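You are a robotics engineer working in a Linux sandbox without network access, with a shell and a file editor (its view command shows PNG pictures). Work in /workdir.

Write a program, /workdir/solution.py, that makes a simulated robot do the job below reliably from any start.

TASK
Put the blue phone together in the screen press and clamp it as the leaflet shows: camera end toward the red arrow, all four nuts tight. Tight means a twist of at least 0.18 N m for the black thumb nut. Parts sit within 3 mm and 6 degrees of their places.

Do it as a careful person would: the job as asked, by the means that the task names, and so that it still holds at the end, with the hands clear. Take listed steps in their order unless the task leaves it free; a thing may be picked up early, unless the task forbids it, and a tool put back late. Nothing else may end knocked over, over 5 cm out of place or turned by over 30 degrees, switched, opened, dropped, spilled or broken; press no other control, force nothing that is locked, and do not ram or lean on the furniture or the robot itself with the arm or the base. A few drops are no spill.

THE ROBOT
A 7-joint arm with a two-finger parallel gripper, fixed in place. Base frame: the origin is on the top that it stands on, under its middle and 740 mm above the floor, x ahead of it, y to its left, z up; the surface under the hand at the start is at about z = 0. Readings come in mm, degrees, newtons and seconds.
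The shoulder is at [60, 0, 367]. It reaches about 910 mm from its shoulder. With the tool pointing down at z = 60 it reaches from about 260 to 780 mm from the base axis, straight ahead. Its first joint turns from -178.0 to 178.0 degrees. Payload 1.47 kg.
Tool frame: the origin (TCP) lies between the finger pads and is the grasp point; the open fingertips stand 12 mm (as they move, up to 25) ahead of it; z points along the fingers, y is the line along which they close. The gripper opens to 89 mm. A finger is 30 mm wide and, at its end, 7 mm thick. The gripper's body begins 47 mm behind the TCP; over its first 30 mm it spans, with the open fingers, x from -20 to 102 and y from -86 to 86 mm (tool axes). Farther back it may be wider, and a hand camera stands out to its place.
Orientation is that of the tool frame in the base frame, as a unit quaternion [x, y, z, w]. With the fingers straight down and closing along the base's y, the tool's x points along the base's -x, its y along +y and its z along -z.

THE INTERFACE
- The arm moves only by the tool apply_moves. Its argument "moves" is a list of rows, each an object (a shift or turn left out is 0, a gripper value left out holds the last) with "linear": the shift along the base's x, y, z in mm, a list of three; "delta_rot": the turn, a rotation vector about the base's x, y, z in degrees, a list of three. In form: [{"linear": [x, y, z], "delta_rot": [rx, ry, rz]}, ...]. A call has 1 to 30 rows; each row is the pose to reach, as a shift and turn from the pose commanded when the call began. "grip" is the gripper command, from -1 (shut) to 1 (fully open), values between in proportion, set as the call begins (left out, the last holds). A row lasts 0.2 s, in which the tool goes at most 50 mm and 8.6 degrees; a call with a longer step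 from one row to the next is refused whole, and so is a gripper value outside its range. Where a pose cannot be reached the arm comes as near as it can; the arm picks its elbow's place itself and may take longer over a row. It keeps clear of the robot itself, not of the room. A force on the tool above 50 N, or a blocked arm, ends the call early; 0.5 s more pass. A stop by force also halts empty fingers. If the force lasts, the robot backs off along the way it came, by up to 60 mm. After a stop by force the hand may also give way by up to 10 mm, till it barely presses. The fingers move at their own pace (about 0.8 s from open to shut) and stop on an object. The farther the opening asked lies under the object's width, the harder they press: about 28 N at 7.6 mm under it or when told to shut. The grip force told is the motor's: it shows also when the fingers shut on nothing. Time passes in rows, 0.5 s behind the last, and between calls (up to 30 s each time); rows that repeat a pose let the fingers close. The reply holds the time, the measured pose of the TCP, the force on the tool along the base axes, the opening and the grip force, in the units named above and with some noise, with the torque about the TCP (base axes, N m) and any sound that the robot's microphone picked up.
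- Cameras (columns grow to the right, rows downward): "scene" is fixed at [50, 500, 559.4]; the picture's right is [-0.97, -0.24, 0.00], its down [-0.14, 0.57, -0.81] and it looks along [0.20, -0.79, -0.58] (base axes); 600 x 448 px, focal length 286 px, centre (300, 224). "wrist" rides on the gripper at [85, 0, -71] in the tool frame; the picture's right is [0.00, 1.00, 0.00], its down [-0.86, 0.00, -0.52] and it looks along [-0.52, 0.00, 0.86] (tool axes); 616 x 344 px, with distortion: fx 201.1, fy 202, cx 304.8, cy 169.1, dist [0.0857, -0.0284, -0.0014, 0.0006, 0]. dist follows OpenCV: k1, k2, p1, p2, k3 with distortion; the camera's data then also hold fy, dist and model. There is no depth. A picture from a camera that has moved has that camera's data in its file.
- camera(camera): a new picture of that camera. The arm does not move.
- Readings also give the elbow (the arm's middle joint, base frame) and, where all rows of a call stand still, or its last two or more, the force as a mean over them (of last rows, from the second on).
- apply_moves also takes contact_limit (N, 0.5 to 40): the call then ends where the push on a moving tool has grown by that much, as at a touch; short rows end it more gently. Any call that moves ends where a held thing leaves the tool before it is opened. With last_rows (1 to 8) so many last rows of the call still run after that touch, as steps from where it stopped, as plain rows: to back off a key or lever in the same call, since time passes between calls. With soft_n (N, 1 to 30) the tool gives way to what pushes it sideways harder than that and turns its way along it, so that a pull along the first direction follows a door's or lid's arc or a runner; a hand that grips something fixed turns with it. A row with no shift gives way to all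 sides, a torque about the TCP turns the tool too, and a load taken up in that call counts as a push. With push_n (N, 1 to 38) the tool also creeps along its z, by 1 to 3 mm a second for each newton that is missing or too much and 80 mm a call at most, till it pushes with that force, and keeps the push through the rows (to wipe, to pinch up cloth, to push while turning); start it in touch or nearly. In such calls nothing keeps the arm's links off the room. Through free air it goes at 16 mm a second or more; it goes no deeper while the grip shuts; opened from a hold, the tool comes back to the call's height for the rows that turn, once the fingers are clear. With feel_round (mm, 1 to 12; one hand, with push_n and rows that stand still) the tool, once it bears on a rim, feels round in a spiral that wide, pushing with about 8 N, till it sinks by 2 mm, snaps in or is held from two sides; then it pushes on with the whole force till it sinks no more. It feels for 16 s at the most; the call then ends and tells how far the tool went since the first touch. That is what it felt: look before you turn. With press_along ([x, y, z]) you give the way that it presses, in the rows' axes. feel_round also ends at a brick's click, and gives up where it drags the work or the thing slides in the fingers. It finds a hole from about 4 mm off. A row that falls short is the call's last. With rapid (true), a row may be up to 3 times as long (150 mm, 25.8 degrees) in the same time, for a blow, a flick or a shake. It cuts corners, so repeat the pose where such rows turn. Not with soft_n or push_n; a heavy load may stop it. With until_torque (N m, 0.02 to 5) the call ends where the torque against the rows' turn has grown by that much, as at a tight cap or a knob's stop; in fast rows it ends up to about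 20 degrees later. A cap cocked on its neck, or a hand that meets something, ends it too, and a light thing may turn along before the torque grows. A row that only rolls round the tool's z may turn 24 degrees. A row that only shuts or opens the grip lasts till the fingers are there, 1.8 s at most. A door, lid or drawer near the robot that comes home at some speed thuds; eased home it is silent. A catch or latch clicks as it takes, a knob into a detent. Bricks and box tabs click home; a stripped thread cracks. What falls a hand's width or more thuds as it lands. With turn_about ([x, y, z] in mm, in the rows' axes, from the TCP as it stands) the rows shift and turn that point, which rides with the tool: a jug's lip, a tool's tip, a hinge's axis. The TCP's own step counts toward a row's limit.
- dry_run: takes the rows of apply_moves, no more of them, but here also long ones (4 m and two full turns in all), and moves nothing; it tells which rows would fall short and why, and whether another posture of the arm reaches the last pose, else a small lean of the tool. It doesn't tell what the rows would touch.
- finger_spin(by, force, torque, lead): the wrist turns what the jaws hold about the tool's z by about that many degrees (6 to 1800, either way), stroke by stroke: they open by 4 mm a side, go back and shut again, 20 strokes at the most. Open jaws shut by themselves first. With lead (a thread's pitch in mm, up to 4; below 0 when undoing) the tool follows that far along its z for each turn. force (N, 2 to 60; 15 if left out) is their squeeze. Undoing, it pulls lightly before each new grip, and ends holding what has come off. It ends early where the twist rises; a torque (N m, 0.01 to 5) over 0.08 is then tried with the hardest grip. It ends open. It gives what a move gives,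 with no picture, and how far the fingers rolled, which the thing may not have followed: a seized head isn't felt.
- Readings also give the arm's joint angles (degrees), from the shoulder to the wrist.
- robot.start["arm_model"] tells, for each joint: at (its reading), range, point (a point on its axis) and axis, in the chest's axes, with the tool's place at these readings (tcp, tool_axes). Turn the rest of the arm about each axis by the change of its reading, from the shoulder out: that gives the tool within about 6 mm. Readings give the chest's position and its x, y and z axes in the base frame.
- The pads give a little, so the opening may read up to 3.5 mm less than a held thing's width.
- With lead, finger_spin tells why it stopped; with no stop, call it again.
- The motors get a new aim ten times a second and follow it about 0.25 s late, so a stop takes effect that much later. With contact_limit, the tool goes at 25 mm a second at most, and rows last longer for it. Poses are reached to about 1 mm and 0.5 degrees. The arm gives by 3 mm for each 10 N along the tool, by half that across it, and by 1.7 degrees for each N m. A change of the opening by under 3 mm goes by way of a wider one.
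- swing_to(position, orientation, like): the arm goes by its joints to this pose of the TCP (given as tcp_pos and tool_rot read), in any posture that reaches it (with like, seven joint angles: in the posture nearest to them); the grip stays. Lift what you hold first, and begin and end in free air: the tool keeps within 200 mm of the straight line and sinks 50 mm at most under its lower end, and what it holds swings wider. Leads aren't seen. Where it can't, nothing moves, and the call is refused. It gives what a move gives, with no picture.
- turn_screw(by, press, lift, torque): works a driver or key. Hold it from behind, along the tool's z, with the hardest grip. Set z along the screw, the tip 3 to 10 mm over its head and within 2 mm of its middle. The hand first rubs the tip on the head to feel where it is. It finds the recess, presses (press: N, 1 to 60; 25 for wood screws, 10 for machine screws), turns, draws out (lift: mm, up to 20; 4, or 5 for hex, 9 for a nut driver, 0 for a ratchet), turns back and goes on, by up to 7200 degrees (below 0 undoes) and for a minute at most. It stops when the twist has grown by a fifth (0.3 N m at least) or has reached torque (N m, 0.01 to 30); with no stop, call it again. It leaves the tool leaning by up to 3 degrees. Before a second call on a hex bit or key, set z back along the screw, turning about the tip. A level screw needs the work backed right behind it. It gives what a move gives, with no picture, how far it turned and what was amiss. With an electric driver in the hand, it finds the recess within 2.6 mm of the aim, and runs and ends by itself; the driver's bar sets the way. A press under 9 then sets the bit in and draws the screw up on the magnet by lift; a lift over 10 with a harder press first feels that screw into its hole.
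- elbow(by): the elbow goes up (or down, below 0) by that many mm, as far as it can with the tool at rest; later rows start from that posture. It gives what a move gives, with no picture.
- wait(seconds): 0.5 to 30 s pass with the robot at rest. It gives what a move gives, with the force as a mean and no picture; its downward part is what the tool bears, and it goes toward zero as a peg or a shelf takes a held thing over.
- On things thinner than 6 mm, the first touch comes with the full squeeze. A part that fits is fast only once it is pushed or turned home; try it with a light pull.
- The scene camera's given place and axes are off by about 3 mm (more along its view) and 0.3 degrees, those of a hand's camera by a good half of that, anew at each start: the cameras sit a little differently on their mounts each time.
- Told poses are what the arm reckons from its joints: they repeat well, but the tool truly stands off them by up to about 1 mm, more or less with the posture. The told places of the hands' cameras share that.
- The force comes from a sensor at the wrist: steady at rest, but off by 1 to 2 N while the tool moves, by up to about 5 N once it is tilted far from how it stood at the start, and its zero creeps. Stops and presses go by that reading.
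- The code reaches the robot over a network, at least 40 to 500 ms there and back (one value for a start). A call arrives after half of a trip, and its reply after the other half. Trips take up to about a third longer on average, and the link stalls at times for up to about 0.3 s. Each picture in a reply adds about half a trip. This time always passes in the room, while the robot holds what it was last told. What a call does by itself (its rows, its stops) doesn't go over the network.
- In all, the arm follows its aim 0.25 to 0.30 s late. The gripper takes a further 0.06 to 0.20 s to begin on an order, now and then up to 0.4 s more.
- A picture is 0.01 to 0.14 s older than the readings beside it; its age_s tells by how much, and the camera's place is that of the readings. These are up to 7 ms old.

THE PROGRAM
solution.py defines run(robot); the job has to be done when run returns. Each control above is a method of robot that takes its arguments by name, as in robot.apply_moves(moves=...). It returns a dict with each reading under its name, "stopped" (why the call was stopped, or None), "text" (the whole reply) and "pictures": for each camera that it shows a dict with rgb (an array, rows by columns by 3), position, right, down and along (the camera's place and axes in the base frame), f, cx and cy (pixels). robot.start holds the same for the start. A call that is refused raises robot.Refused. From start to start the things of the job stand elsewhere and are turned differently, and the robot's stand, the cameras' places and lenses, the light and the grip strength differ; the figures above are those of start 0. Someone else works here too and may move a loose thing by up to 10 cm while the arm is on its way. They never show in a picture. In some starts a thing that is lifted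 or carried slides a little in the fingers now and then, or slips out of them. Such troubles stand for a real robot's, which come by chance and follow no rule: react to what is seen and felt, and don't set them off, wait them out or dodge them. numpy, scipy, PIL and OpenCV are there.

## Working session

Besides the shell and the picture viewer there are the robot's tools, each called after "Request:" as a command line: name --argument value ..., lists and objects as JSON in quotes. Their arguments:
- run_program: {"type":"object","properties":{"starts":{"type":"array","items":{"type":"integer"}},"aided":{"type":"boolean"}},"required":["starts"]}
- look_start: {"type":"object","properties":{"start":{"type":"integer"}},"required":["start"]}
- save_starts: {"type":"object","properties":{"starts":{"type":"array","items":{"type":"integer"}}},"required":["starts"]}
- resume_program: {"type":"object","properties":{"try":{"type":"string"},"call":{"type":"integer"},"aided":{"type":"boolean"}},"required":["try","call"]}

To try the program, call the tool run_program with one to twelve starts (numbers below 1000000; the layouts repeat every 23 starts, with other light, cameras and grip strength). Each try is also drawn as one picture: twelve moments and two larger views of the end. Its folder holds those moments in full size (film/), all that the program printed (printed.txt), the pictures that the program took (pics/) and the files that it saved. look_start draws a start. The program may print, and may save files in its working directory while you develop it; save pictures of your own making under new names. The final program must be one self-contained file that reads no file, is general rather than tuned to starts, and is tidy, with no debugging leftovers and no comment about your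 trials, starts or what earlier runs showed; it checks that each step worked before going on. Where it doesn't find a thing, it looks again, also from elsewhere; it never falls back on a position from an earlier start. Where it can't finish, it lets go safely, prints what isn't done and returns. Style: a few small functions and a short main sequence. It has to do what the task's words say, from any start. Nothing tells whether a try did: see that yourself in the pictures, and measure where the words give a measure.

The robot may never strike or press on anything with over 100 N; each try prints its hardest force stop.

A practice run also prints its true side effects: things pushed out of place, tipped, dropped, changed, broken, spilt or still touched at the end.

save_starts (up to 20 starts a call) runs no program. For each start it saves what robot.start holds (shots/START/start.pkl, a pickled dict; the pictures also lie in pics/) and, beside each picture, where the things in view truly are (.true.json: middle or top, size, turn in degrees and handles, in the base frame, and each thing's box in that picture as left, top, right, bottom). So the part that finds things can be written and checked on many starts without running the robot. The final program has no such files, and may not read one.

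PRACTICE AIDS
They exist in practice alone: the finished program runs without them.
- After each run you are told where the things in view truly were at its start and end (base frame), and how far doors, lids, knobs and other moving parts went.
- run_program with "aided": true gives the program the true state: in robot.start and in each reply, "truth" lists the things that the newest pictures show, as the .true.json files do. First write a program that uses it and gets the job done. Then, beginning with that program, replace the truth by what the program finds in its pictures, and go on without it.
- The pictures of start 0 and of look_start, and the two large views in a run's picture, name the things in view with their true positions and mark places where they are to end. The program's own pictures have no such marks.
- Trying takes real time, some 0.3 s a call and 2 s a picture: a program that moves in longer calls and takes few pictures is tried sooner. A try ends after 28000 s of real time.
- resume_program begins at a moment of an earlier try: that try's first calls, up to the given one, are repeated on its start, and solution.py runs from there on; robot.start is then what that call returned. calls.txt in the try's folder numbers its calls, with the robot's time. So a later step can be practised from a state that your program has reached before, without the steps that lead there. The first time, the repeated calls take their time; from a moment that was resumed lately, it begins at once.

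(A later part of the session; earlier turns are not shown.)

View /workdir/tmp/a.png

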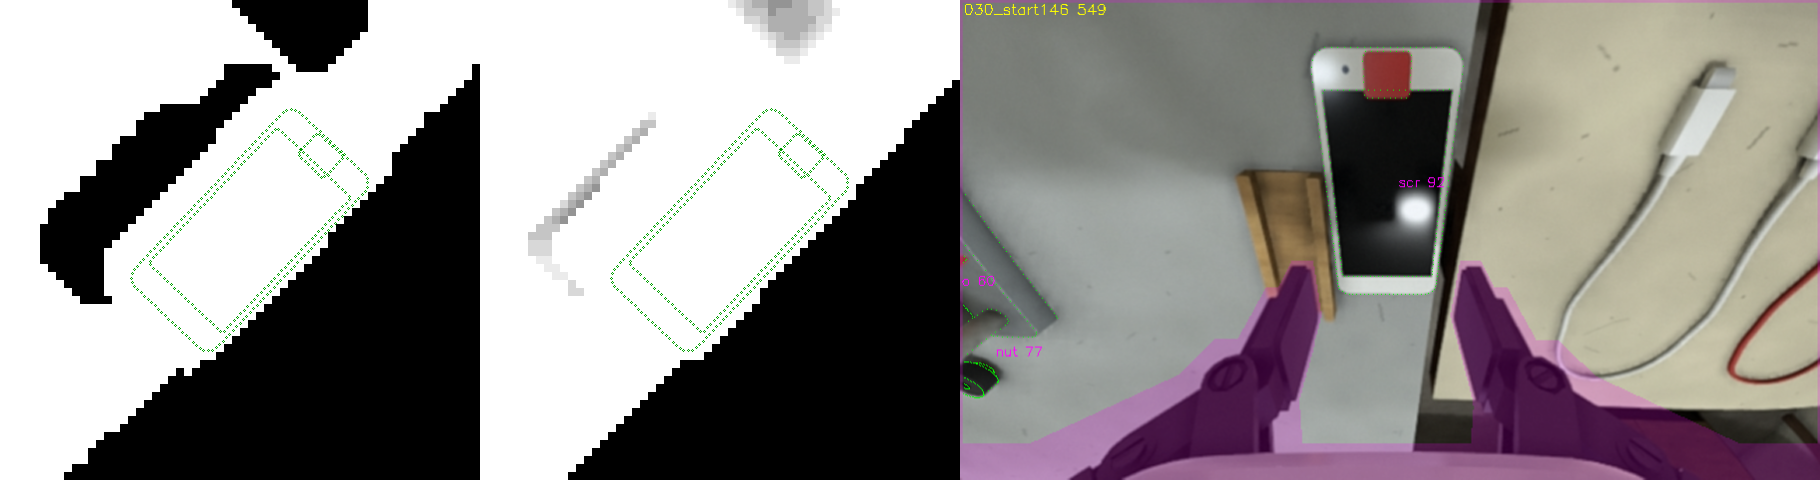

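```bash
cd /workdir && wc -l src/*.py && cat src/f_grasp.py
```

```text
  325 src/a_geom.py
  407 src/b_vision.py
  148 src/c_arm.py
  220 src/d_plan.py
  122 src/e_survey.py
  201 src/f_grasp.py
  352 src/g_handle.py
   81 src/z_hooks.py
 1856 total


# ---------------------------------------------------------------- choosing a grasp

@dataclass
class Seat:
    """Where a part belongs, in the frame of the press or of the phone body."""
    kind: Kind
    place: np.ndarray
    holder: Kind = PRESS

    def base(self, bench):
        return next(thing for thing in bench.besides() if thing.kind is self.holder and thing.placed)

    def poses(self, base):
        return base.pose @ self.place @ pose(turn=np.arange(0, 360, self.kind.period or 15)[:, None] * UP)

    def hands(self, base, hold, width):
        """Poses of the hand from which a part held like this is let go."""
        tips = carry(inv(hold), finger_corners(width))[:, 2].min()
        return at(z=max(0, self.kind.rim - tips)) @ self.poses(base) @ inv(hold)


SEATS = [
    *(Seat(BLOCK, at(59 * a, 27.4 * b, 12, np.angle(a + b * 1j, deg=True) - 45)) for a, b in CORNERS),
    Seat(PAD, at(z=12)), Seat(BODY, at(z=20)),
    Seat(BATTERY, at(-13.8, 0, 1.5), BODY), Seat(BOARD, at(39.4, 0, 1.5), BODY),
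    Seat(SCREEN, at(z=28)), Seat(PAD, at(z=30.4)), Seat(PLATE, at(z=38.4)),
    *(Seat(kind, at(86 * a, 40 * b, z)) for kind, z in ((BUFFER, 46.4), (NUT, 55.4)) for a, b in CORNERS)]


@dataclass
class Grasp:
    hand: np.ndarray
    width: float
    opening: float
    direct: bool        # whether the part can go to its seat without being put down on the way
    cost: float


def finger_corners(width, along=(15, -15)):
    return [(x, (width / 2 + 5) * side, tip_depth(width)) for x in along for side in (1, -1)]


@cache
def excess_pitch(kind, pitch):
    """How far from flat a part held at this pitch is let go, as the hand has to stay off the bench."""
    period = 180 if kind.reversible else 360
    pitch = (pitch - 10 + period / 2) % period - period / 2
    return pitch - np.clip(pitch, -46, 46)


def slants(kind, tumbled):
    """Rows of roll, pitch and sideways shift of the fingers on a part, with a cost."""
    if tumbled:
        return [(roll, pitch, shift, abs(roll) / 3 + abs(excess_pitch(kind, pitch)) / 12 + abs(shift) / 8)
                for roll, pitch, shift in product((0, 12, -12), range(-176, 180, 8), (0, 8, -8))]
    level = [(0, shift, (shift / 10) ** 2) for shift in (0, 4, -4, 8, -8, 11.5, -11.5)]
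    steep = [(s * pitch, -s * shift, pitch / 10) for s, pitch, shift in product((1, -1), range(4, 57, 4), (0, 7, 12))]
    return [(roll, pitch, shift, cost + abs(roll) / 3) for roll in (0, 7, -7, 14, -14, 21, -21)
            for pitch, shift, cost in level + steep if not (roll and pitch % 12)]


@cache
def grasp_table(kind, tumbled):
    """For each width: poses of the hand in the part's frame, their costs, and which are square."""
    roll, pitch, shift, cost = np.array(slants(kind, tumbled)).T
    slanted = DOWN @ pose(turn=np.outer(roll, (1, 0, 0))) @ pose(turn=np.outer(pitch, (0, 1, 0)))
    square, table = (roll == 0) & (pitch == 0) & ((shift == 0) | (kind is not NUT)), {}
    for (x, y, bite, direction, width), flip in product(kind.grips + kind.spare_grips * tumbled, (0, 180)):
        height = (kind.shape.slabs[0].foot + kind.shape.height) / 2 if tumbled else bite
        deeper = np.where(tumbled, 3, width / 2 * np.sin(np.radians(abs(roll))))
        local = at(x, y, height, direction + flip) @ slanted @ pose(np.c_[-shift, 0 * shift, deeper - tip_depth(width)])
        if not tumbled:     # fingers that stand over the part stay at the height of their bite
            tips = carry(local, finger_corners(width, np.linspace(-15, 15, 11)))
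            local[:, 2, 3] += ((bite - tips[..., 2]) * (kind.shape.outline_distance(tips) < 1)).max(1).clip(0)
        balls = np.r_[hand_balls(width + 6), hand_balls(width + 12)]
        fits = (kind.shape.distance(carry(local, balls[:, :3])) - balls[:, 3]).min(1) > -0.3
        table.setdefault(width, []).append((local[fits], cost[fits] + (x * x + y * y) / 625, square[fits]))
    return {width: [np.concatenate(column) for column in zip(*rows)] for width, rows in table.items()}


def grip_depth(thing, hands, width):
    """How far the part reaches in between the finger pads, past their rounded edges."""
    x, up = np.array(list(product((0, 5, -5, 9, -9, 12, -12, 13.5, -13.5), np.geomspace(1.5, 18, 23)))).T
    depths = []
    for side in (1, -1):
        points = np.c_[x, np.full(len(x), side * (width / 2 - 2)), tip_depth(width) - up]
        inside = thing.distance(carry(hands, points)) < 0
        depths.append((inside * np.minimum(up - 1.2, 15 - abs(x))).max(1))
    return np.min(depths, 0).clip(0, 5.5)


def by_shield(thing, width):
    """Whether the fingers stand on the main board, either side of its shield."""
    return thing.kind is BOARD and width < 30


def strain(hands):
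    """A cost for poses near the limits of the arm."""
    return 4 * ramp(wrist_roll(hands), 135, 160) + ramp(stretch(hands), 632, 644) + 2 * ramp(stretch(hands), 160, 112)


def seat_hands(bench, seat, hold, width):
    """Those poses for letting go at the seat that are in reach and leave the fingers room, best first."""
    hands = seat.hands(seat.base(bench), hold, width)
    gaps = room(hands, hand_balls(width + 4), [thing for thing in bench.besides() if thing.placed] + bench.screens)
    good = in_reach(hands) & (wrist_roll(hands) < 150) & (gaps > -0.4)
    return hands[good][np.argsort(wrist_roll(hands[good]) - 20 * gaps[good].clip(0, 3))]


def plan_grasp(bench, thing, seat, obstacles, near=None):
    """The best way to take a part, or None; seat is where it is to go next, if anywhere."""
    best, seat = None, None if thing.tumbled else seat
    for width, (local, cost, square) in grasp_table(thing.kind, thing.tumbled and thing.kind.shape.small).items():
        hands = thing.pose @ local
        wanted = grip_depth(thing, hands[square], width).max()
        hands[:, 2, 3] -= np.minimum(carry(hands, finger_corners(width))[..., 2].min(1) - (wanted > 3), 0)
        cost = cost + strain(hands) + thing.tumbled * (180 - tilt_of(hands)) / 40
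        cost += 100 * ~(in_reach(hands) & in_reach(hands @ STAND_OFF))
        cost += 3 * by_shield(thing, width) * (thing.pose[2, 3] > 3)    # a raised board may tip
        for failed in bench.failed_grasps:
            same_line = (abs(hands[:, :3, 1] @ failed[:3, 1]) > 0.95) & (norm((hands - failed)[:, :3, 3], axis=1) < 25)
            cost += 3 * ramp(unlike(hands, failed), 30, 5) + 1.5 * same_line
        if near:
            cost += ramp(unlike(hands, near.hand), 3, 12)
        for batch in np.array_split(np.argsort(cost), len(cost) // 60 + 1):
            if cost[batch[0]] > (best.cost if best else 50):
                break
            depth = grip_depth(thing, hands[batch], width) / wanted
            crowding, openings = crowding_of(bench, hands[batch], width, obstacles)
            totals = cost[batch] + crowding + 8 * ramp(depth, 0.95, 0.35) + 100 * (depth < 0.35)
            for k, total, opening in sorted(zip(batch, totals, openings), key=lambda row: row[1]):
                if total < (best.cost if best else 50):
                    direct = bool(seat and square[k] and len(seat_hands(bench, seat, inv(local[k]), width)))
                    grasp = Grasp(hands[k], width, opening, direct, total + 5 * (not direct))
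                    best = grasp if not best or grasp.cost < best.cost else best
    return best


def crowding_of(bench, hands, width, obstacles):
    """For each grasp: a cost for how tight and blind the way in is, and the opening that suits it best."""
    openings, costs = width + np.array([12, 7, 4]), []
    for opening, cost in zip(openings, (0, 0.8, 2.5)):
        balls = hand_balls(opening)
        gap = np.min([room(hands @ at(z=-back), balls, obstacles) for back in (0, 15, 35)], 0)
        overlap = bench.overlap(hands, balls) + bench.overlap(hands, balls + [0, 0, 0, 4]) / 20
        costs.append(cost + 4 * ramp(gap, 3.5, 0) + 100 * (gap < 0) + 4 * np.sqrt(overlap))
    line_of_sight = np.linspace((10, 0, 8, 4), (50, 0, -52, 4), 6)
    return np.min(costs, 0) + 3 * ramp(bench.overlap(hands, line_of_sight), 0, 1), openings[np.argmin(costs, 0)]


def in_the_way(bench, thing):
    """A loose part that has to be moved before this one can be taken, or None."""
    neighbours = [other for other in bench.loose() if other is not thing and other.sureness > 0.6]
    for other in neighbours:
        rim = thing.local(carry(other.pose, other.kind.shape.rim))
        over = rim[thing.kind.shape.outline_distance(rim) < -2.5]
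        if len(over) and over[:, 2].mean() > thing.kind.shape.slabs[0].top / 2 + 1:
            return other
    if neighbours and not plan_grasp(bench, thing, None, bench.besides(thing)):
        grasp = plan_grasp(bench, thing, None, bench.besides(thing, *neighbours))
        if grasp:
            return min(neighbours, key=lambda other: room(grasp.hand[None], hand_balls(grasp.opening), [other])[0])
    return None


def leaflet_shift(bench, thing, leaflet):
    """How far the leaflet has to slide along its own width to leave room for taking a part."""
    way, others = -np.sign(leaflet.local(thing.pose[:3, 3])[0]), bench.besides(leaflet, *bench.loose())
    most = max(0, 115 + way * leaflet.local(bench.homes[leaflet])[0])
    for shift, spare in ((0, 4), (40, 20), (60, 25), (80, 25), (most, 5)):
        moved = Thing(PROP, leaflet.pose @ at(way * (shift - spare)))
        if shift <= most and plan_grasp(bench, thing, None, others + [moved]):
            return way * shift
    return 0


def laying_hand(kind, hold):
    """The pose of the hand that sets a part held like this down at the origin, as flat as it can."""
    hand = DOWN @ inv(hold) if kind.reversible and hold[2, 2] > 0.18 * hold[0, 2] else inv(hold)
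    pitch = np.degrees(np.arctan2(hand[2, 0], -hand[2, 2]))
    hand = pose(turn=-excess_pitch(kind, pitch) * hand[:3, 1]) @ hand
    return at(z=-carry(hand @ hold, kind.shape.rim)[:, 2].min()) @ hand


def free_places(arm, bench):
    """Poses of the hand that lay what it holds on a free patch of the bench, best first."""
    size = arm.load.kind.shape.size
    covered = np.any([bench.covered_by(thing) for thing in bench.besides(arm.load, *bench.screens)], 0)
    space = cv2.distanceTransform((bench.bare & ~covered).astype("u1"), cv2.DIST_L2, 5) * bench.CELL - size
    cells = RANDOM.permutation(np.argwhere(space > min(10, space.max() - 8)))[:1500]
    cells = tuple(np.resize(cells, (1500, 2)).T)
    flat = pose(bench.grid[cells], RANDOM.uniform(-180, 180, (1500, 1)) * UP)
    hands, again = flat @ laying_hand(arm.load.kind, arm.hold), flat @ at(z=25) @ DOWN
    cost = (unlike(hands, arm.hand) / 150 + 3 * ramp(space[cells], 40, 10) + 3 * ramp(wrist_roll(hands), 100, 150)
            + 5 * ramp(abs(stretch(again) - 410), 130, 230) + 5 * ramp(abs(stretch(hands) - 410), 130, 230))
    if arm.load.kind.period == 360:
        cost += 3 * ramp(abs(wrist_roll(again) - 90), 30, 70)
    good = in_reach(hands) & (room(hands, hand_balls(89), bench.besides(arm.load)) > 8)
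    return hands[good][np.argsort(cost[good])][:40:8]
```

```bash
cd /workdir && cat src/g_handle.py
```

```text
# ---------------------------------------------------------------- handling parts


def look_down_on(arm, bench, thing):
    roll = np.clip(to_polar(arm.hand)[3], -60, 60) + RANDOM.uniform(-25, 25)
    return look_at(arm, bench, thing.pose[:3, 3], 130 + 1.2 * thing.kind.shape.size, roll)


def inspect(arm, bench, thing):
    """Looks down on where a part was last seen; returns the view, and the part as it lies now."""
    view, found, count = look_down_on(arm, bench, thing), thing, len(bench.loose(thing.kind))
    was_there = thing.sureness > 0.62 or bench.astray(thing)
    if not bench.astray(thing):
        take_stock(bench, view, thing.pose[:3, 3] * (1 - UP), 125)
        found = min(bench.loose(thing.kind), key=lambda other: apart(thing, other), default=None)
    if found and apart(thing, found) < 20:
        if measure(found, [view], bench.besides(found)) > SURE:
            bench.unmap(found)
            return view, found
        bench.things.remove(found)
    if len(bench.loose(thing.kind)) < count and was_there:
        raise Lost(thing, "is gone")
    raise Setback(f"the {thing.kind.name} is not where it seemed to be")


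def choose(arm, bench, seat):
    """The loose part to use for a seat: one that has gone astray, else the surest and handiest."""
    def effort(thing):
        grasp = plan_grasp(bench, thing, seat, bench.besides(thing))
        doubt = ramp(thing.sureness, 0.75, 0.5)
        return min(grasp.cost if grasp else 15, 15) + 40 * doubt - 100 * bench.astray(thing)

    return min(bench.loose(seat.kind), key=effort)


def close_in(arm, bench, thing, seat, views):
    """Brings the open hand to just short of a part, measuring it again there; returns the grasp."""
    others, last = bench.besides(thing), None
    for _ in range(6):
        grasp = plan_grasp(bench, thing, seat, others, last)
        if not grasp:
            break
        if last and unlike(grasp.hand, last.hand) < 9:
            return grasp
        with bench.trying(grasp):
            arm.set_fingers(grasp.opening)
            if travel(arm, bench, [grasp.hand @ STAND_OFF], then=inv(STAND_OFF)) is None:
                bench.failed_grasps.append(grasp.hand)
                continue
            views, last, now = views[-1:] + [arm.look()], grasp, copy(thing)
            if min(measure(now, views, others), refine(now, views[-1:], STILL, others).sureness) < FAINT:
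                raise Setback(f"the {thing.kind.name} has moved")
        thing.pose = now.pose
    raise Setback(f"no way to take the {thing.kind.name}")


def pick(arm, bench, thing, grasp):
    """Goes in, feeling for the ground if the part is thin, closes the fingers and lifts."""
    if abs(arm.opening - grasp.opening) > 2:
        arm.set_fingers(grasp.opening)
    unloaded = arm.force
    if not arm.follow([grasp.hand @ STAND_OFF, *line(grasp.hand @ STAND_OFF, grasp.hand, 3.5)], contact_limit=4):
        if norm(arm.force - unloaded) < 1.5:
            arm.move(grasp.hand, step=1.5, contact_limit=4)
    low = (carry(thing.pose, thing.kind.shape.rim)[:, 2].max() < 6.5
           or carry(grasp.hand, finger_corners(grasp.width))[:, 2].min() < 0.5)
    if arm.arrived and (low or by_shield(thing, grasp.width)):
        swing = tip_depth(grasp.width) - tip_depth(arm.opening)
        arm.move(at(z=-swing - 3.5) @ grasp.hand, step=0.6, contact_limit=2)
        arm.move(at(z=swing - (2.5 if low else 0.5)) @ arm.hand)    # the tips scrape along as they shut
    elif arm.arrived:
        arm.settle(grasp.hand, (1 if thing.kind.period else 0.3, 1, 0.5))
    if (arm.hand - grasp.hand)[2, 3] < 2.5:
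        arm.set_fingers(grasp.width - 10)
        if -4 < arm.opening - grasp.width < 2:
            arm.load, arm.hold = thing, inv(grasp.hand) @ thing.pose
            arm.hold[[0, 2], 3] -= carry(inv(grasp.hand), arm.hand[:3, 3])[[0, 2]]
            if any(arm.move(lifted, step=5, contact_limit=12) for lifted in [at(z=14) @ arm.aim] * 2):
                return
        arm.load = None
        arm.set_fingers(grasp.opening)
    bench.failed_grasps.append(grasp.hand)
    arm.move(grasp.hand @ STAND_OFF)
    raise Setback(f"the fingers missed the {thing.kind.name}")


def check_hold(arm):
    """Measures how the part sits in the fingers now; returns the view."""
    view = arm.look()
    from_hand = copy(view)
    from_hand.hand = at()
    turn = 0.4 if arm.load.kind.period else 0.01
    same, slid = Thing(arm.load.kind, arm.hold), Thing(arm.load.kind, arm.hold)
    same.sureness = fit_edges(same, [from_hand], [1, 0.2, 0.15, 0.1, 0.1, turn])
    search_pose(slid, [from_hand], np.array([3.5, 0.3, 3, 0.5, 6, turn]), ignore="pale")
    slid.sureness = fit_edges(slid, [from_hand], [3, 0.2, 3, 0.5, 4, turn])
    before, after = (from_hand.project(slid.kind.shape.rim, hold) for hold in (arm.hold, slid.pose))
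    has_slid = slid.sureness > same.sureness + 0.1 and np.median(norm(after - before, axis=1)) > 3
    arm.hold = slid.pose if has_slid else same.pose
    arm.load.pose = arm.hand @ arm.hold
    if has_slid:
        raise Setback(f"the {slid.kind.name} has slid in the fingers")
    return view


def release(arm, bench):
    """Opens the fingers as far as there is room, and draws the hand back."""
    thing, arm.load = arm.load, None
    gaps = [gap for gap in (12, 7) if room(arm.hand[None], hand_balls(arm.opening + gap), bench.besides(thing))[0] > 0]
    arm.set_fingers(arm.opening + max(gaps, default=4.5))
    arm.move(arm.aim @ STAND_OFF, step=12)


def put_aside(arm, bench):
    """Lays the held part on a free patch of the bench."""
    above = travel(arm, bench, at(z=22) @ free_places(arm, bench), lower=22)
    if above is None:
        raise Setback(f"no place to put the {arm.load.kind.name} down")
    arm.move(at(z=-26) @ above, step=2.5, contact_limit=3)
    thing = arm.load
    release(arm, bench)
    if thing.tumbled:
        raise Lost(thing, "may have toppled")


def slide_leaflet(arm, bench, leaflet, shift):
    """Pushes a leaflet sideways by its edge with the shut fingers, and looks where it stands then."""
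    way = np.sign(shift)
    push = [*leaflet.pose[:3, 0] * (shift + 22 * way), 0, 0, 0]
    starts = np.array([leaflet.pose @ pose((-247 * way, y, 0), (lean, slant, 0)) @ DOWN @ at(z=-8, yaw=roll)
                       for slant, y, lean, roll in product((0, -20, 20), (0, -50), (-25, -5, -40), (0, 180))])
    good = True
    for hands in (starts, pose(push[:3]) @ starts):
        good &= in_reach(hands) & (strain(hands) < 0.5) & bench.clears(hands, hand_balls(0), 40)
        good &= room(hands, hand_balls(0), bench.besides(leaflet)) > 10
    good &= room(starts, hand_balls(0), [leaflet]) > 12
    arm.set_fingers(0)
    start = travel(arm, bench, starts[good][:6])
    if start is None:
        raise Setback("the leaflet's edge is out of reach")
    arm.move(nudge(start, push), step=4, contact_limit=10)
    gone = between(start, arm.hand)[:3] - 22 * way * leaflet.pose[:3, 0]
    arm.move(nudge(start, [*gone, 0, 0, 0]), step=10)
    arm.move(arm.aim @ at(z=-60))
    leaflet.pose = pose(gone) @ leaflet.pose
    nearby = nudge(leaflet.pose, RANDOM.normal(size=(6000, 6)) * [12, 12, 0, 0, 0, 3])
    leaflet.pose = fit_leaflet(nearby, look_round(arm, bench, carry(leaflet.pose, (0, -150, 0)), 380) or [arm.look()])


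def make_room(arm, bench, thing):
    """Slides a leaflet aside if it keeps the hand from the part; returns whether it had to."""
    leaflet = min(bench.homes, key=lambda other: apart(thing, other))
    shift = leaflet_shift(bench, thing, leaflet) if apart(thing, leaflet) < 400 else 0
    with suppress(Setback):
        if abs(shift) > 10:
            slide_leaflet(arm, bench, leaflet, shift)
    return abs(shift) > 10


def put_leaflets_back(arm, bench):
    for (leaflet, home), _ in product(bench.homes.items(), range(3)):
        with suppress(Setback):
            if abs(leaflet.local(home)[0]) > 12:
                slide_leaflet(arm, bench, leaflet, leaflet.local(home)[0])
    if any(norm(leaflet.local(home)) > 40 for leaflet, home in bench.homes.items()):
        print("Not done: put the leaflet back.")


def aim_at_seat(arm, bench, seat):
    """From a picture of the held part over its seat: the pose of the hand that seats it."""
    view, known = check_hold(arm), seat.base(bench)
    base = copy(known)
    fit_edges(base, [view], [0.3, 0.3, 0.1, 0.02, 0.02, 0.05], bench.besides(known), windows=(2, 1.5, 1, 1))
    hands = seat.hands(base, arm.hold, arm.opening)
    return hands[unlike(hands, arm.hand).argmin()]


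def insert(arm, bench, seat):
    """Carries the held part over its seat and lowers it in, feeling for the way if it catches."""
    kind = seat.kind
    hands = seat_hands(bench, seat, arm.hold, arm.opening)[:3]
    clear = kind.mouth + 9 - (hands @ arm.hold)[:, 2, 3].min(initial=kind.mouth)
    if travel(arm, bench, at(z=clear) @ hands, lower=clear) is None:
        raise Setback(f"the {kind.name} does not get to its place as it is held")
    for _ in range(3):
        goal = aim_at_seat(arm, bench, seat)
        arm.move(at(z=clear - 3) @ goal, contact_limit=6)
        if seat.holder is BODY:
            arm.move(goal, step=2, contact_limit=3)
            return arm.settle(goal, (0.2, 0.4, 0.5))
        arm.move(at(z=-2) @ goal, step=2, contact_limit=4)
        if kind is NUT:
            return None
        if (arm.hand - goal)[2, 3] > 1.5:
            arm.follow([arm.aim] * 3, push_n=8, feel_round=3)
        if (arm.hand - goal)[2, 3] < 2.2:
            return None
        arm.move(at(z=clear + (goal - arm.hand)[2, 3]) @ arm.hand, step=6)
    raise Setback(f"the {kind.name} does not go in")


def press_home(arm, bench, seat):
    """Feels with shut fingers whether a part is down in the phone body, and works it in if it is not."""
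    top = seat.poses(seat.base(bench))[0] @ at(z=seat.kind.shape.rim[:, 2].max())
    hands = top @ pose(tip_depth(0) * UP, np.array([[90], [-90], [0], [180]]) * UP) @ DOWN
    arm.set_fingers(0)
    above = travel(arm, bench, at(z=14) @ hands[np.argsort(wrist_roll(hands) + [0, 0, 99, 99])], lower=14)
    if above is None:
        return False
    goal = at(z=-14) @ above
    for _ in range(4):
        empty = arm.move(at(z=-3.7) @ goal, step=1.2, contact_limit=2.5)
        down = (arm.hand - goal)[2, 3] < 1.5
        if not down:
            arm.follow([arm.aim] * 3, push_n=5, feel_round=3)
        arm.follow([at(z=8) @ arm.aim, above])
        if down:
            return not empty
    return False


def spin_tight(arm):
    """Runs the nut under the hand down its post, then tightens it in short strokes; returns whether it is tight."""
    arm.load, lowest = None, arm.hand[2, 3] - 12
    stages = [{"by": 1800, "torque": 0.07}, {"by": 70, "torque": TIGHT}]
    for _ in range(14):
        arm.note(arm.robot.finger_spin(lead=1.0, **stages[0]))
        stopped = arm.stopped or ""
        if arm.opening < 33:
            arm.set_fingers(38)
        arm.unwind()
        if "torque asked" in stopped:
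            stages.pop(0)
        if not stages or "nothing" in stopped or "force" in stopped or arm.hand[2, 3] < lowest:
            break
    arm.move(arm.aim @ STAND_OFF, step=12)
    arm.lift_elbow()
    return not stages


def tighten(arm, bench, seat):
    """Puts the fingers round a nut that is on its post, and turns it tight."""
    hands = seat_hands(bench, seat, inv(at(z=3 + tip_depth(26)) @ DOWN), 26)
    arm.set_fingers(38)
    above = travel(arm, bench, hands[:3] @ STAND_OFF, then=inv(STAND_OFF))
    return above is not None and arm.move(above @ inv(STAND_OFF), step=4, contact_limit=4) and spin_tight(arm)


def misfit(arm, bench, thing, seat):
    """Looks at a part from two sides; returns its offset from the seat, 1 being as much as is allowed."""
    views, base = [arm.look(), look_down_on(arm, bench, thing)], seat.base(bench)
    if measure(thing, views, bench.besides(thing, bench.press)) < FAINT:
        return np.inf
    off = min((between(place, thing.pose) for place in seat.poses(base)), key=norm)
    return max(norm(off[:3]) / 2.6, norm(off[3:5]) / 5, abs(off[5]) / 5 * bool(thing.kind.period))


def is_seated(arm, bench, thing, seat):
    """Whether the part is in its seat; one that is nearly there is helped in."""
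    off = misfit(arm, bench, thing, seat)
    if seat.holder is BODY:
        return off < 2.5 and press_home(arm, bench, seat)
    if seat.kind is NUT and 1 < off < 2.2:
        return tighten(arm, bench, seat) and misfit(arm, bench, thing, seat) < 1
    return off < 1


def bring(arm, bench, thing, seat):
    """Takes a part to its seat, or else one step nearer: to a handier place, or clear of its neighbour."""
    view, thing = inspect(arm, bench, thing)
    if make_room(arm, bench, thing):
        view, thing = inspect(arm, bench, thing)
    blocker = in_the_way(bench, thing)
    if blocker:
        view, thing = inspect(arm, bench, blocker)
    grasp = close_in(arm, bench, thing, None if blocker else seat, [view])
    pick(arm, bench, thing, grasp)
    if not grasp.direct:
        return put_aside(arm, bench)
    insert(arm, bench, seat)
    if seat.kind is NUT:
        spin_tight(arm)
    else:
        release(arm, bench)
    thing.pose[2, 3] = seat.poses(seat.base(bench))[0, 2, 3]


def fill(arm, bench, seat):
    """Gets a part into a seat, going by what is seen after each step and each setback."""
    reason = "it does not sit right"
    for _ in range(16):
        if not bench.loose(seat.kind):
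            search(arm, bench, seat.kind)
        try:
            if arm.load:
                put_aside(arm, bench)
            thing = choose(arm, bench, seat)
            if bench.on_press(thing) and not thing.tumbled and is_seated(arm, bench, thing, seat):
                thing.placed = True
                return
            bring(arm, bench, thing, seat)
        except Lost as lost:
            reason, bench.things = lost, [thing for thing in bench.things if thing is not lost.thing]
            may_drop_in = lost.thing.kind is seat.kind and not seat.kind.shape.small
            search_near(arm, bench, lost.thing.kind, lost.thing.pose[:3, 3], seat.poses(seat.base(bench))[:may_drop_in])
        except (Setback, arm.robot.Refused) as setback:
            reason = setback
    raise Setback(reason)


def check_nut(arm, bench, seat):
    """Tries a nut once more, now that the others bear on the plate too."""
    for _ in range(3):
        with suppress(Setback, arm.robot.Refused):
            if tighten(arm, bench, seat):
                return
    raise Setback("a nut does not come tight")


def withdraw(arm, bench):
    """Lays down what is still held, and takes the hand away from the work."""
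    for _ in range(3):
        with suppress(Setback):
            if arm.load:
                put_aside(arm, bench)
    with suppress(Setback):
        if arm.load:
            arm.move(at(z=-arm.aim[2, 3]) @ arm.aim, step=4, contact_limit=3)
            release(arm, bench)
        put_leaflets_back(arm, bench)
        look_at(arm, bench, bench.press.pose[:3, 3], 320)


def run(robot):
    arm, bench = Arm(robot), None
    steps = [(fill, seat, f"fit a {seat.kind.name}") for seat in SEATS]
    steps += [(check_nut, seat, "try a nut for tightness") for seat in SEATS if seat.kind is NUT]
    try:
        bench = find_press(arm)
        gauge_press(arm, bench)
        survey(arm, bench)
        while steps:
            action, seat, _ = steps[0]
            action(arm, bench, seat)
            steps.pop(0)
        print("The phone is assembled and clamped.")
    except (Setback, robot.Refused) as setback:
        print(f"Stopped: {setback}. Not done: {', '.join(name for _, _, name in steps)}.")
    if bench:
        withdraw(arm, bench)
```

```bash
cd /workdir && cat src/a_geom.py
```

```text
"""Assembles the blue phone in the screen press and clamps it.

Lengths are mm, angles degrees, poses 4x4 matrices. A part's frame has its origin on its
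underside and x toward its camera end; the press's frame has x along the red arrow.
"""
from contextlib import contextmanager, suppress
from copy import copy
from dataclasses import dataclass
from functools import cache, cached_property
from itertools import combinations, cycle, islice, product

import cv2
import numpy as np
from scipy.spatial.transform import Rotation


# ---------------------------------------------------------------- poses

def pose(xyz=(0, 0, 0), turn=(0, 0, 0)):
    """Pose (or stack of poses) from a shift and a rotation vector."""
    T = np.zeros(np.broadcast(xyz, turn).shape[:-1] + (4, 4))
    T[..., :3, :3] = Rotation.from_rotvec(np.array(turn, float), degrees=True).as_matrix()
    T[..., :3, 3] = xyz
    T[..., 3, 3] = 1
    return T


def at(x=0.0, y=0.0, z=0.0, yaw=0.0):
    return pose((x, y, z), (0, 0, yaw))


def carry(T, points):
    return np.asarray(points, float) @ np.swapaxes(T[..., :3, :3], -1, -2) + (
        T[:3, 3] if T.ndim == 2 else T[:, None, :3, 3])


def between(start, goal):
    """The shift and rotation vector, six numbers, that nudge one pose into the other."""
    turn = Rotation.from_matrix(goal[:3, :3] @ start[:3, :3].T)
    return np.r_[(goal - start)[:3, 3], turn.as_rotvec(degrees=True)]


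def nudge(T, step):
    """The pose shifted, and turned about its own origin, along the outer frame's axes."""
    step = np.asarray(step, float)
    moved = pose(turn=step[..., 3:]) @ T
    moved[..., :3, 3] = T[:3, 3] + step[..., :3]
    return moved


def unlike(poses, other):
    """How much poses differ, counting a degree like a millimetre."""
    return norm((poses - other)[..., :3, :] * [40, 40, 40, 1], axis=(-2, -1))


def yaw_of(T):
    return np.degrees(np.arctan2(T[1, 0], T[0, 0]))


def tilt_of(T):
    return np.degrees(np.arccos(T[..., 2, 2].clip(-1, 1)))


inv, norm = np.linalg.inv, np.linalg.norm
UP = np.array([0.0, 0.0, 1.0])
DOWN = pose(turn=(180, 0, 0))
SHOULDER = np.array([60.0, 0.0, 367.0])
RANDOM = np.random.default_rng(0)
CORNERS = [(1, 1), (-1, -1), (1, -1), (-1, 1)]


# ---------------------------------------------------------------- shapes

@dataclass
class Slab:
    """An upright prism with rounded corners; without height it is a painted mark."""
    x: float
    y: float
    length: float
    width: float
    radius: float
    foot: float
    top: float
    colour: str = ""

    def outline_distance(self, p):
        qx = abs(p[..., 0] - self.x) - self.length / 2 + self.radius
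        qy = abs(p[..., 1] - self.y) - self.width / 2 + self.radius
        return (np.hypot(np.maximum(qx, 0), np.maximum(qy, 0))
                + np.minimum(np.maximum(qx, qy), 0) - self.radius)

    def distance(self, p):
        side = self.outline_distance(p)
        up = np.maximum(p[..., 2] - self.top, self.foot - p[..., 2])
        return (np.hypot(np.maximum(side, 0), np.maximum(up, 0))
                + np.minimum(np.maximum(side, up), 0))

    def outline(self, step):
        """Points round the slab at height zero, and their outward normals."""
        half = np.array([self.length / 2, self.width / 2, 0]) - [self.radius, self.radius, 0]
        ends = half * np.array([(1, -1, 0), (1, 1, 0), (-1, 1, 0), (-1, -1, 0), (1, -1, 0)])
        centres, angles = [], []
        for k in range(4):
            for t in spread(norm(ends[k + 1] - ends[k]) / step):
                centres.append(ends[k] + t * (ends[k + 1] - ends[k]))
                angles.append(k)
            for t in spread(self.radius * 1.6 / min(step, 2.5)):
                centres.append(ends[k + 1])
                angles.append(k + t)
        angles = np.array(angles) * np.pi / 2
        normals = np.c_[np.cos(angles), np.sin(angles), 0 * angles]
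        return np.array(centres) + self.radius * normals + [self.x, self.y, 0], normals

    def hides(self, points, eye):
        rays = eye - points + 1e-9
        low = np.array([self.x - self.length / 2, self.y - self.width / 2, self.foot]) + 0.2
        high = np.array([self.x + self.length / 2, self.y + self.width / 2, self.top]) - 0.2
        a, b = ((low - points) / rays).T.copy(), ((high - points) / rays).T.copy()
        enter, leave = np.minimum(a, b).max(0, initial=0), np.maximum(a, b).min(0, initial=1)
        hit = enter < leave
        if hit.any():
            path = points[hit] + np.linspace(enter[hit], leave[hit], 5)[..., None] * rays[hit]
            hit[hit] = (self.outline_distance(path) < -0.15).any(0) & (self.distance(points[hit]) > -0.15)
        return hit


def spread(count):
    count = int(np.ceil(count))
    return (np.arange(count) + 0.5) / max(count, 1)


def square_grid(half, step):
    line = np.arange(-(half // step), half // step + 1) * step
    return np.stack([*np.meshgrid(line, line), np.zeros((len(line),) * 2)], -1)


def disc(x, y, diameter, foot, top, colour=""):
    return Slab(x, y, diameter, diameter, diameter / 2, foot, top, colour)


class Shape:
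    """A body made of slabs, with the edges and the colours that a camera sees of it."""

    def __init__(self, *slabs, step=2.5, lines=(), tint=""):
        self.slabs, self.tint = slabs, tint or slabs[0].colour
        self.solids = [s for s in slabs if s.top > s.foot]
        self.colours = {s.colour: s.top for s in slabs if s.colour}
        rims = [rim for s in slabs for rim in self._rims(s, step)]
        for a, b in np.array(lines):
            points = np.linspace(a, b, 14)[1:-1]
            rims.append((points, (b - a) / norm(b - a) + 0 * points, np.zeros(12)))
        self.rim, self.along, self.side = map(np.concatenate, zip(*rims))
        self.size, self.extent = norm(self.rim[:, :2], axis=1).max(), norm(self.rim, axis=1).max()
        self.height, self.small = self.rim[:, 2].max(), bool(self.size < 25)

    def _rims(self, slab, step):
        """Points on a slab's free edges, their directions, and 1 for its top or -1 for its foot."""
        points, normals = slab.outline(step)
        for z in {slab.foot, slab.top}:
            side = np.sign(2 * z - slab.foot - slab.top)
            keep = (self.distance(points + 0.3 * normals + (z - 0.3 * side) * UP) > 0) | (side == 0)
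            yield points[keep] + z * UP, np.cross(UP, normals[keep]), np.full(keep.sum(), side)

    def distance(self, points):
        return np.min([s.distance(points) for s in self.solids], axis=0)

    def outline_distance(self, points):
        return np.min([s.outline_distance(points) for s in self.solids], axis=0)

    def hides(self, points, eye):
        """Which of the points lie behind this shape, seen from the eye (all in its frame)."""
        return np.any([s.hides(points, eye) for s in self.solids], axis=0)

    def edges(self, eye):
        """Points on the edges that show from the eye, and the edges' directions."""
        rays = eye - self.rim
        shown = (np.cross(rays, self.along)[:, 2] > 0) | (rays[:, 2] * self.side >= 0)
        points, along = [self.rim[shown]], [self.along[shown]]
        for s in self.solids:
            away = np.array([s.x - eye[0], s.y - eye[1], 0])
            if s.length == 2 * s.radius and norm(away) > 2 * s.radius:
                sine = s.radius / norm(away)
                for side, t in product((1, -1), spread((s.top - s.foot) / 2.5)):
                    out = side * np.sqrt(1 - sine ** 2) * away[[1, 0, 2]] * [-1, 1, 0] - away * sine
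                    points.append([out * sine + [s.x, s.y, s.foot + t * (s.top - s.foot)]])
                    along.append([[0, 0, side]])
        points, along = np.concatenate(points), np.concatenate(along)
        shown = ~self.hides(points, eye)
        return points[shown], along[shown]

    def pattern(self, colour, points):
        """Seen from above: 1 where the shape has this colour, -1 in a band round that, else 0."""
        sign = np.zeros(points.shape[:-1])
        for s in self.slabs:
            if s.colour == colour:
                on_shape = (self.outline_distance(points) < 0) | (colour == self.slabs[0].colour)
                sign[on_shape & (s.outline_distance(points) < min(5, s.width / 2))] = -1
        for s in self.slabs:
            inside = s.outline_distance(points) < 0
            sign[inside] = 1 if s.colour == colour else -abs(sign[inside]) * bool(s.colour)
        return sign

    def silhouette(self, eye):
        """Points across the line of sight, with 1 where the shape shows there and -1 beside it."""
        middle = self.height / 2 * UP
        across_sight = np.linalg.svd((eye - middle)[None])[2][1:]
        reach = np.hypot(self.size, self.height / 2) + 2
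        flat = square_grid(reach, reach / 10.5).reshape(-1, 3)[:, :2]
        points = middle + flat[norm(flat, axis=1) < reach] @ across_sight
        return points, 2 * self.hides(2 * points - eye, eye) - 1

    @cached_property
    def spots(self):
        """For each colour, sample points of its pattern with their signs."""
        found = {}
        for colour, z in self.colours.items():
            points = RANDOM.uniform(-1, 1, (40000, 3)) * [self.size + 5, self.size + 5, 0] + [0, 0, z]
            sign = self.pattern(colour, points)
            keep = np.r_[np.flatnonzero(sign > 0)[:120], np.flatnonzero(sign < 0)[:120]]
            found[colour] = points[keep], sign[keep]
        return found


def balanced(sign):
    """Weights that take the mean over the positive places less the mean over the negative ones."""
    return ((sign > 0) / max(1, (sign > 0).sum()) - (sign < 0) / max(1, (sign < 0).sum())).astype("f4")


@dataclass(eq=False)
class Kind:
    """A sort of thing, and how it is handled."""
    name: str
    shape: Shape
    period: int = 360       # the turn after which it looks the same again
    lookalike: tuple = ()   # turns after which it looks nearly the same
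    clarity: float = 1      # share of its edges that a picture tells apart
    grips: tuple = ()       # (x, y, height of the fingertips, direction of the tool's x, width)
    spare_grips: tuple = ()     # further grips for a part that has fallen over
    reversible: bool = False
    tilts: tuple = (30,)    # by how much it may lie tilted after a fall
    mouth: float = 34       # height above the bench at which it meets its guides in the press
    rim: float = 0          # height above its seat below which the fingertips cannot go


@dataclass(eq=False)
class Thing:
    kind: Kind
    pose: np.ndarray
    sureness: float = 0
    placed: bool = False
    tumbled: bool = False

    def local(self, points):
        return carry(inv(self.pose), points)

    def distance(self, points):
        return self.kind.shape.distance(self.local(points))


def sureness_of(thing):
    return thing.sureness


def apart(thing, other):
    return norm((thing.pose - other.pose)[:2, 3])


def across(width, bite, places=(0, 20, -20, 40, -40)):
    return tuple((x, 0, bite, 0, width) for x in places)


def all_round(width, bite):
    return tuple((0, 0, bite, yaw, width) for yaw in range(0, 180, 15))


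PRESS = Kind("press", Shape(
    Slab(0, 0, 204, 112, 6, 0, 12),
    *(disc(a * x, b * y, *size) for a, b in CORNERS for x, y, *size in (
        (52, 35.4, 5, 12, 21), (67, 20.4, 5, 12, 21), (86, 40, 12, 12, 38.5), (86, 40, 6, 38.5, 61.7))),
    step=3, lines=list(combinations([(80, -11, 12), (98, 0, 12), (80, 11, 12)], 2))))
BLOCK = Kind("corner block", Shape(
    Slab(0, 8, 28, 12, 0, 0, 22, "pale"), Slab(8, 0, 12, 28, 0, 0, 22, "pale"),
    disc(-7, 8, 6, 0, 0), disc(8, -7, 6, 0, 0), disc(-7, 8, 6, 22, 22, "hole"), disc(8, -7, 6, 22, 22, "hole"),
    lines=[((x, y, 0), (x, y, 22)) for x, y in ((14, 14), (-14, 14), (-14, 2), (2, -14), (14, -14))],
    step=1.2, tint="cream"),
    lookalike=(90, -90, 180), grips=((2, 0, 6, 0, 28), (0, 2, 6, 90, 28)), spare_grips=((0, 0, 6, 45, 39.6),),
    reversible=True, tilts=(45, 90), mouth=21)
PAD = Kind("press pad", Shape(Slab(0, 0, 120, 57, 4, 0, 8, "red")),
           period=180, grips=across(57, 1.5))
BODY = Kind("phone body", Shape(
    Slab(0, 0, 119.6, 56.7, 7, 0, 8, "blue"), Slab(0, 0, 116.5, 53.5, 5.2, 8, 8),
    Slab(-49.9, 0, 13.5, 47.7, 2, 7.8, 7.8, "black"), Slab(21.1, 0, 2, 53, 0, 7.8, 7.8, "black"),
    disc(50.6, 15.6, 9.8, 1.2, 1.2)),
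    lookalike=(180,), grips=across(57, 1.5), clarity=0.72)
BATTERY = Kind("battery", Shape(
    Slab(0, 0, 61.8, 46, 1.5, 0, 4.6, "dark"), Slab(28.4, 13.8, 5, 10.6, 0, 4.6, 4.6, "gold"), step=2),
    lookalike=(180,), grips=across(46, 0.8, (0, 15, -15)) + ((0, 0, 0.8, 90, 62),), mouth=30, rim=7.6)
BOARD = Kind("main board", Shape(
    Slab(0, 0, 36, 51, 4, 0, 1.6, "green"), Slab(-2, -8, 24, 26, 1, 2.6, 4.8, "metal"),
    Slab(10.7, 16.2, 10, 10, 1.5, 1.6, 5), step=2),
    lookalike=(180,), mouth=32, rim=7.6,
    grips=((-2, -8, 2, 90, 24), (-11, -8, 2, 0, 26), (0, 0, -1.5, 0, 51), (0, 0, -1.5, 90, 36)))
SCREEN = Kind("touch screen", Shape(
    Slab(0, 0, 120, 57, 7, 0, 2.4, "pale"), Slab(0, 0, 93.5, 51, 0, 2.4, 2.4, "dark"),
    Slab(51.5, 0, 15, 18, 2, 2.4, 2.4, "red"), tint="dark"),
    grips=across(57, -1.2))
PLATE = Kind("press plate", Shape(
    Slab(0, 0, 194, 104, 6, 0, 8, "glass"), Slab(0, 0, 64, 16, 4, 8, 32, "dark"), step=4, tint="dark"),
    period=180, grips=across(16, 13, (0,)), mouth=62)
BUFFER = Kind("buffer", Shape(disc(0, 0, 18, 0, 9, "yellow"), disc(0, 0, 7, 9, 9), step=1),
              period=0, grips=all_round(18, 1.5), reversible=True, tilts=(30, 60, 90), mouth=62)
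NUT = Kind("thumb nut", Shape(
    disc(0, 0, 25.4, 4, 14, "black"), disc(0, 0, 13, 0, 4), disc(0, 0, 6.8, 14, 14), step=1, tint="dark"),
    period=0, grips=all_round(26, 3), tilts=(30, 60, 90, 120, 150, 180), mouth=62)
PARTS = (PLATE, SCREEN, PAD, BODY, BATTERY, BOARD, BLOCK, BUFFER, NUT)
LEAFLET = Kind("leaflet", Shape(Slab(0, 0, 420, 300, 0, -1, 0), step=8))
PROP = Kind("leaflet with its prop", Shape(Slab(0, 0, 420, 300, 0, -100, 0), step=20))
WALL = Kind("unseen space behind the leaflets", Shape(Slab(0, 90, 4000, 100, 0, 0, 1000), step=200))
STAND = Kind("robot's stand", Shape(Slab(0, 32, 282, 368, 0, 0, 101), disc(-105, 165, 70, 101, 900), step=20))
TIGHT = 0.25    # N m; the nuts need 0.18
STILL, LYING = (0.3, 0.3, 0.3, 0.3, 0.3, 0.3), (3, 3, 0.6, 0.1, 0.1, 5)     # doubts about a pose
LEANING, TUMBLED = (3, 3, 5, 10, 10, 4), (1.5, 1.5, 1.5, 5, 5, 5)
STAND_OFF = at(z=-35)
SURE = 0.48     # sureness from which a sighting counts as a part
FAINT = 0.32    # sureness from which a known part counts as still there
```

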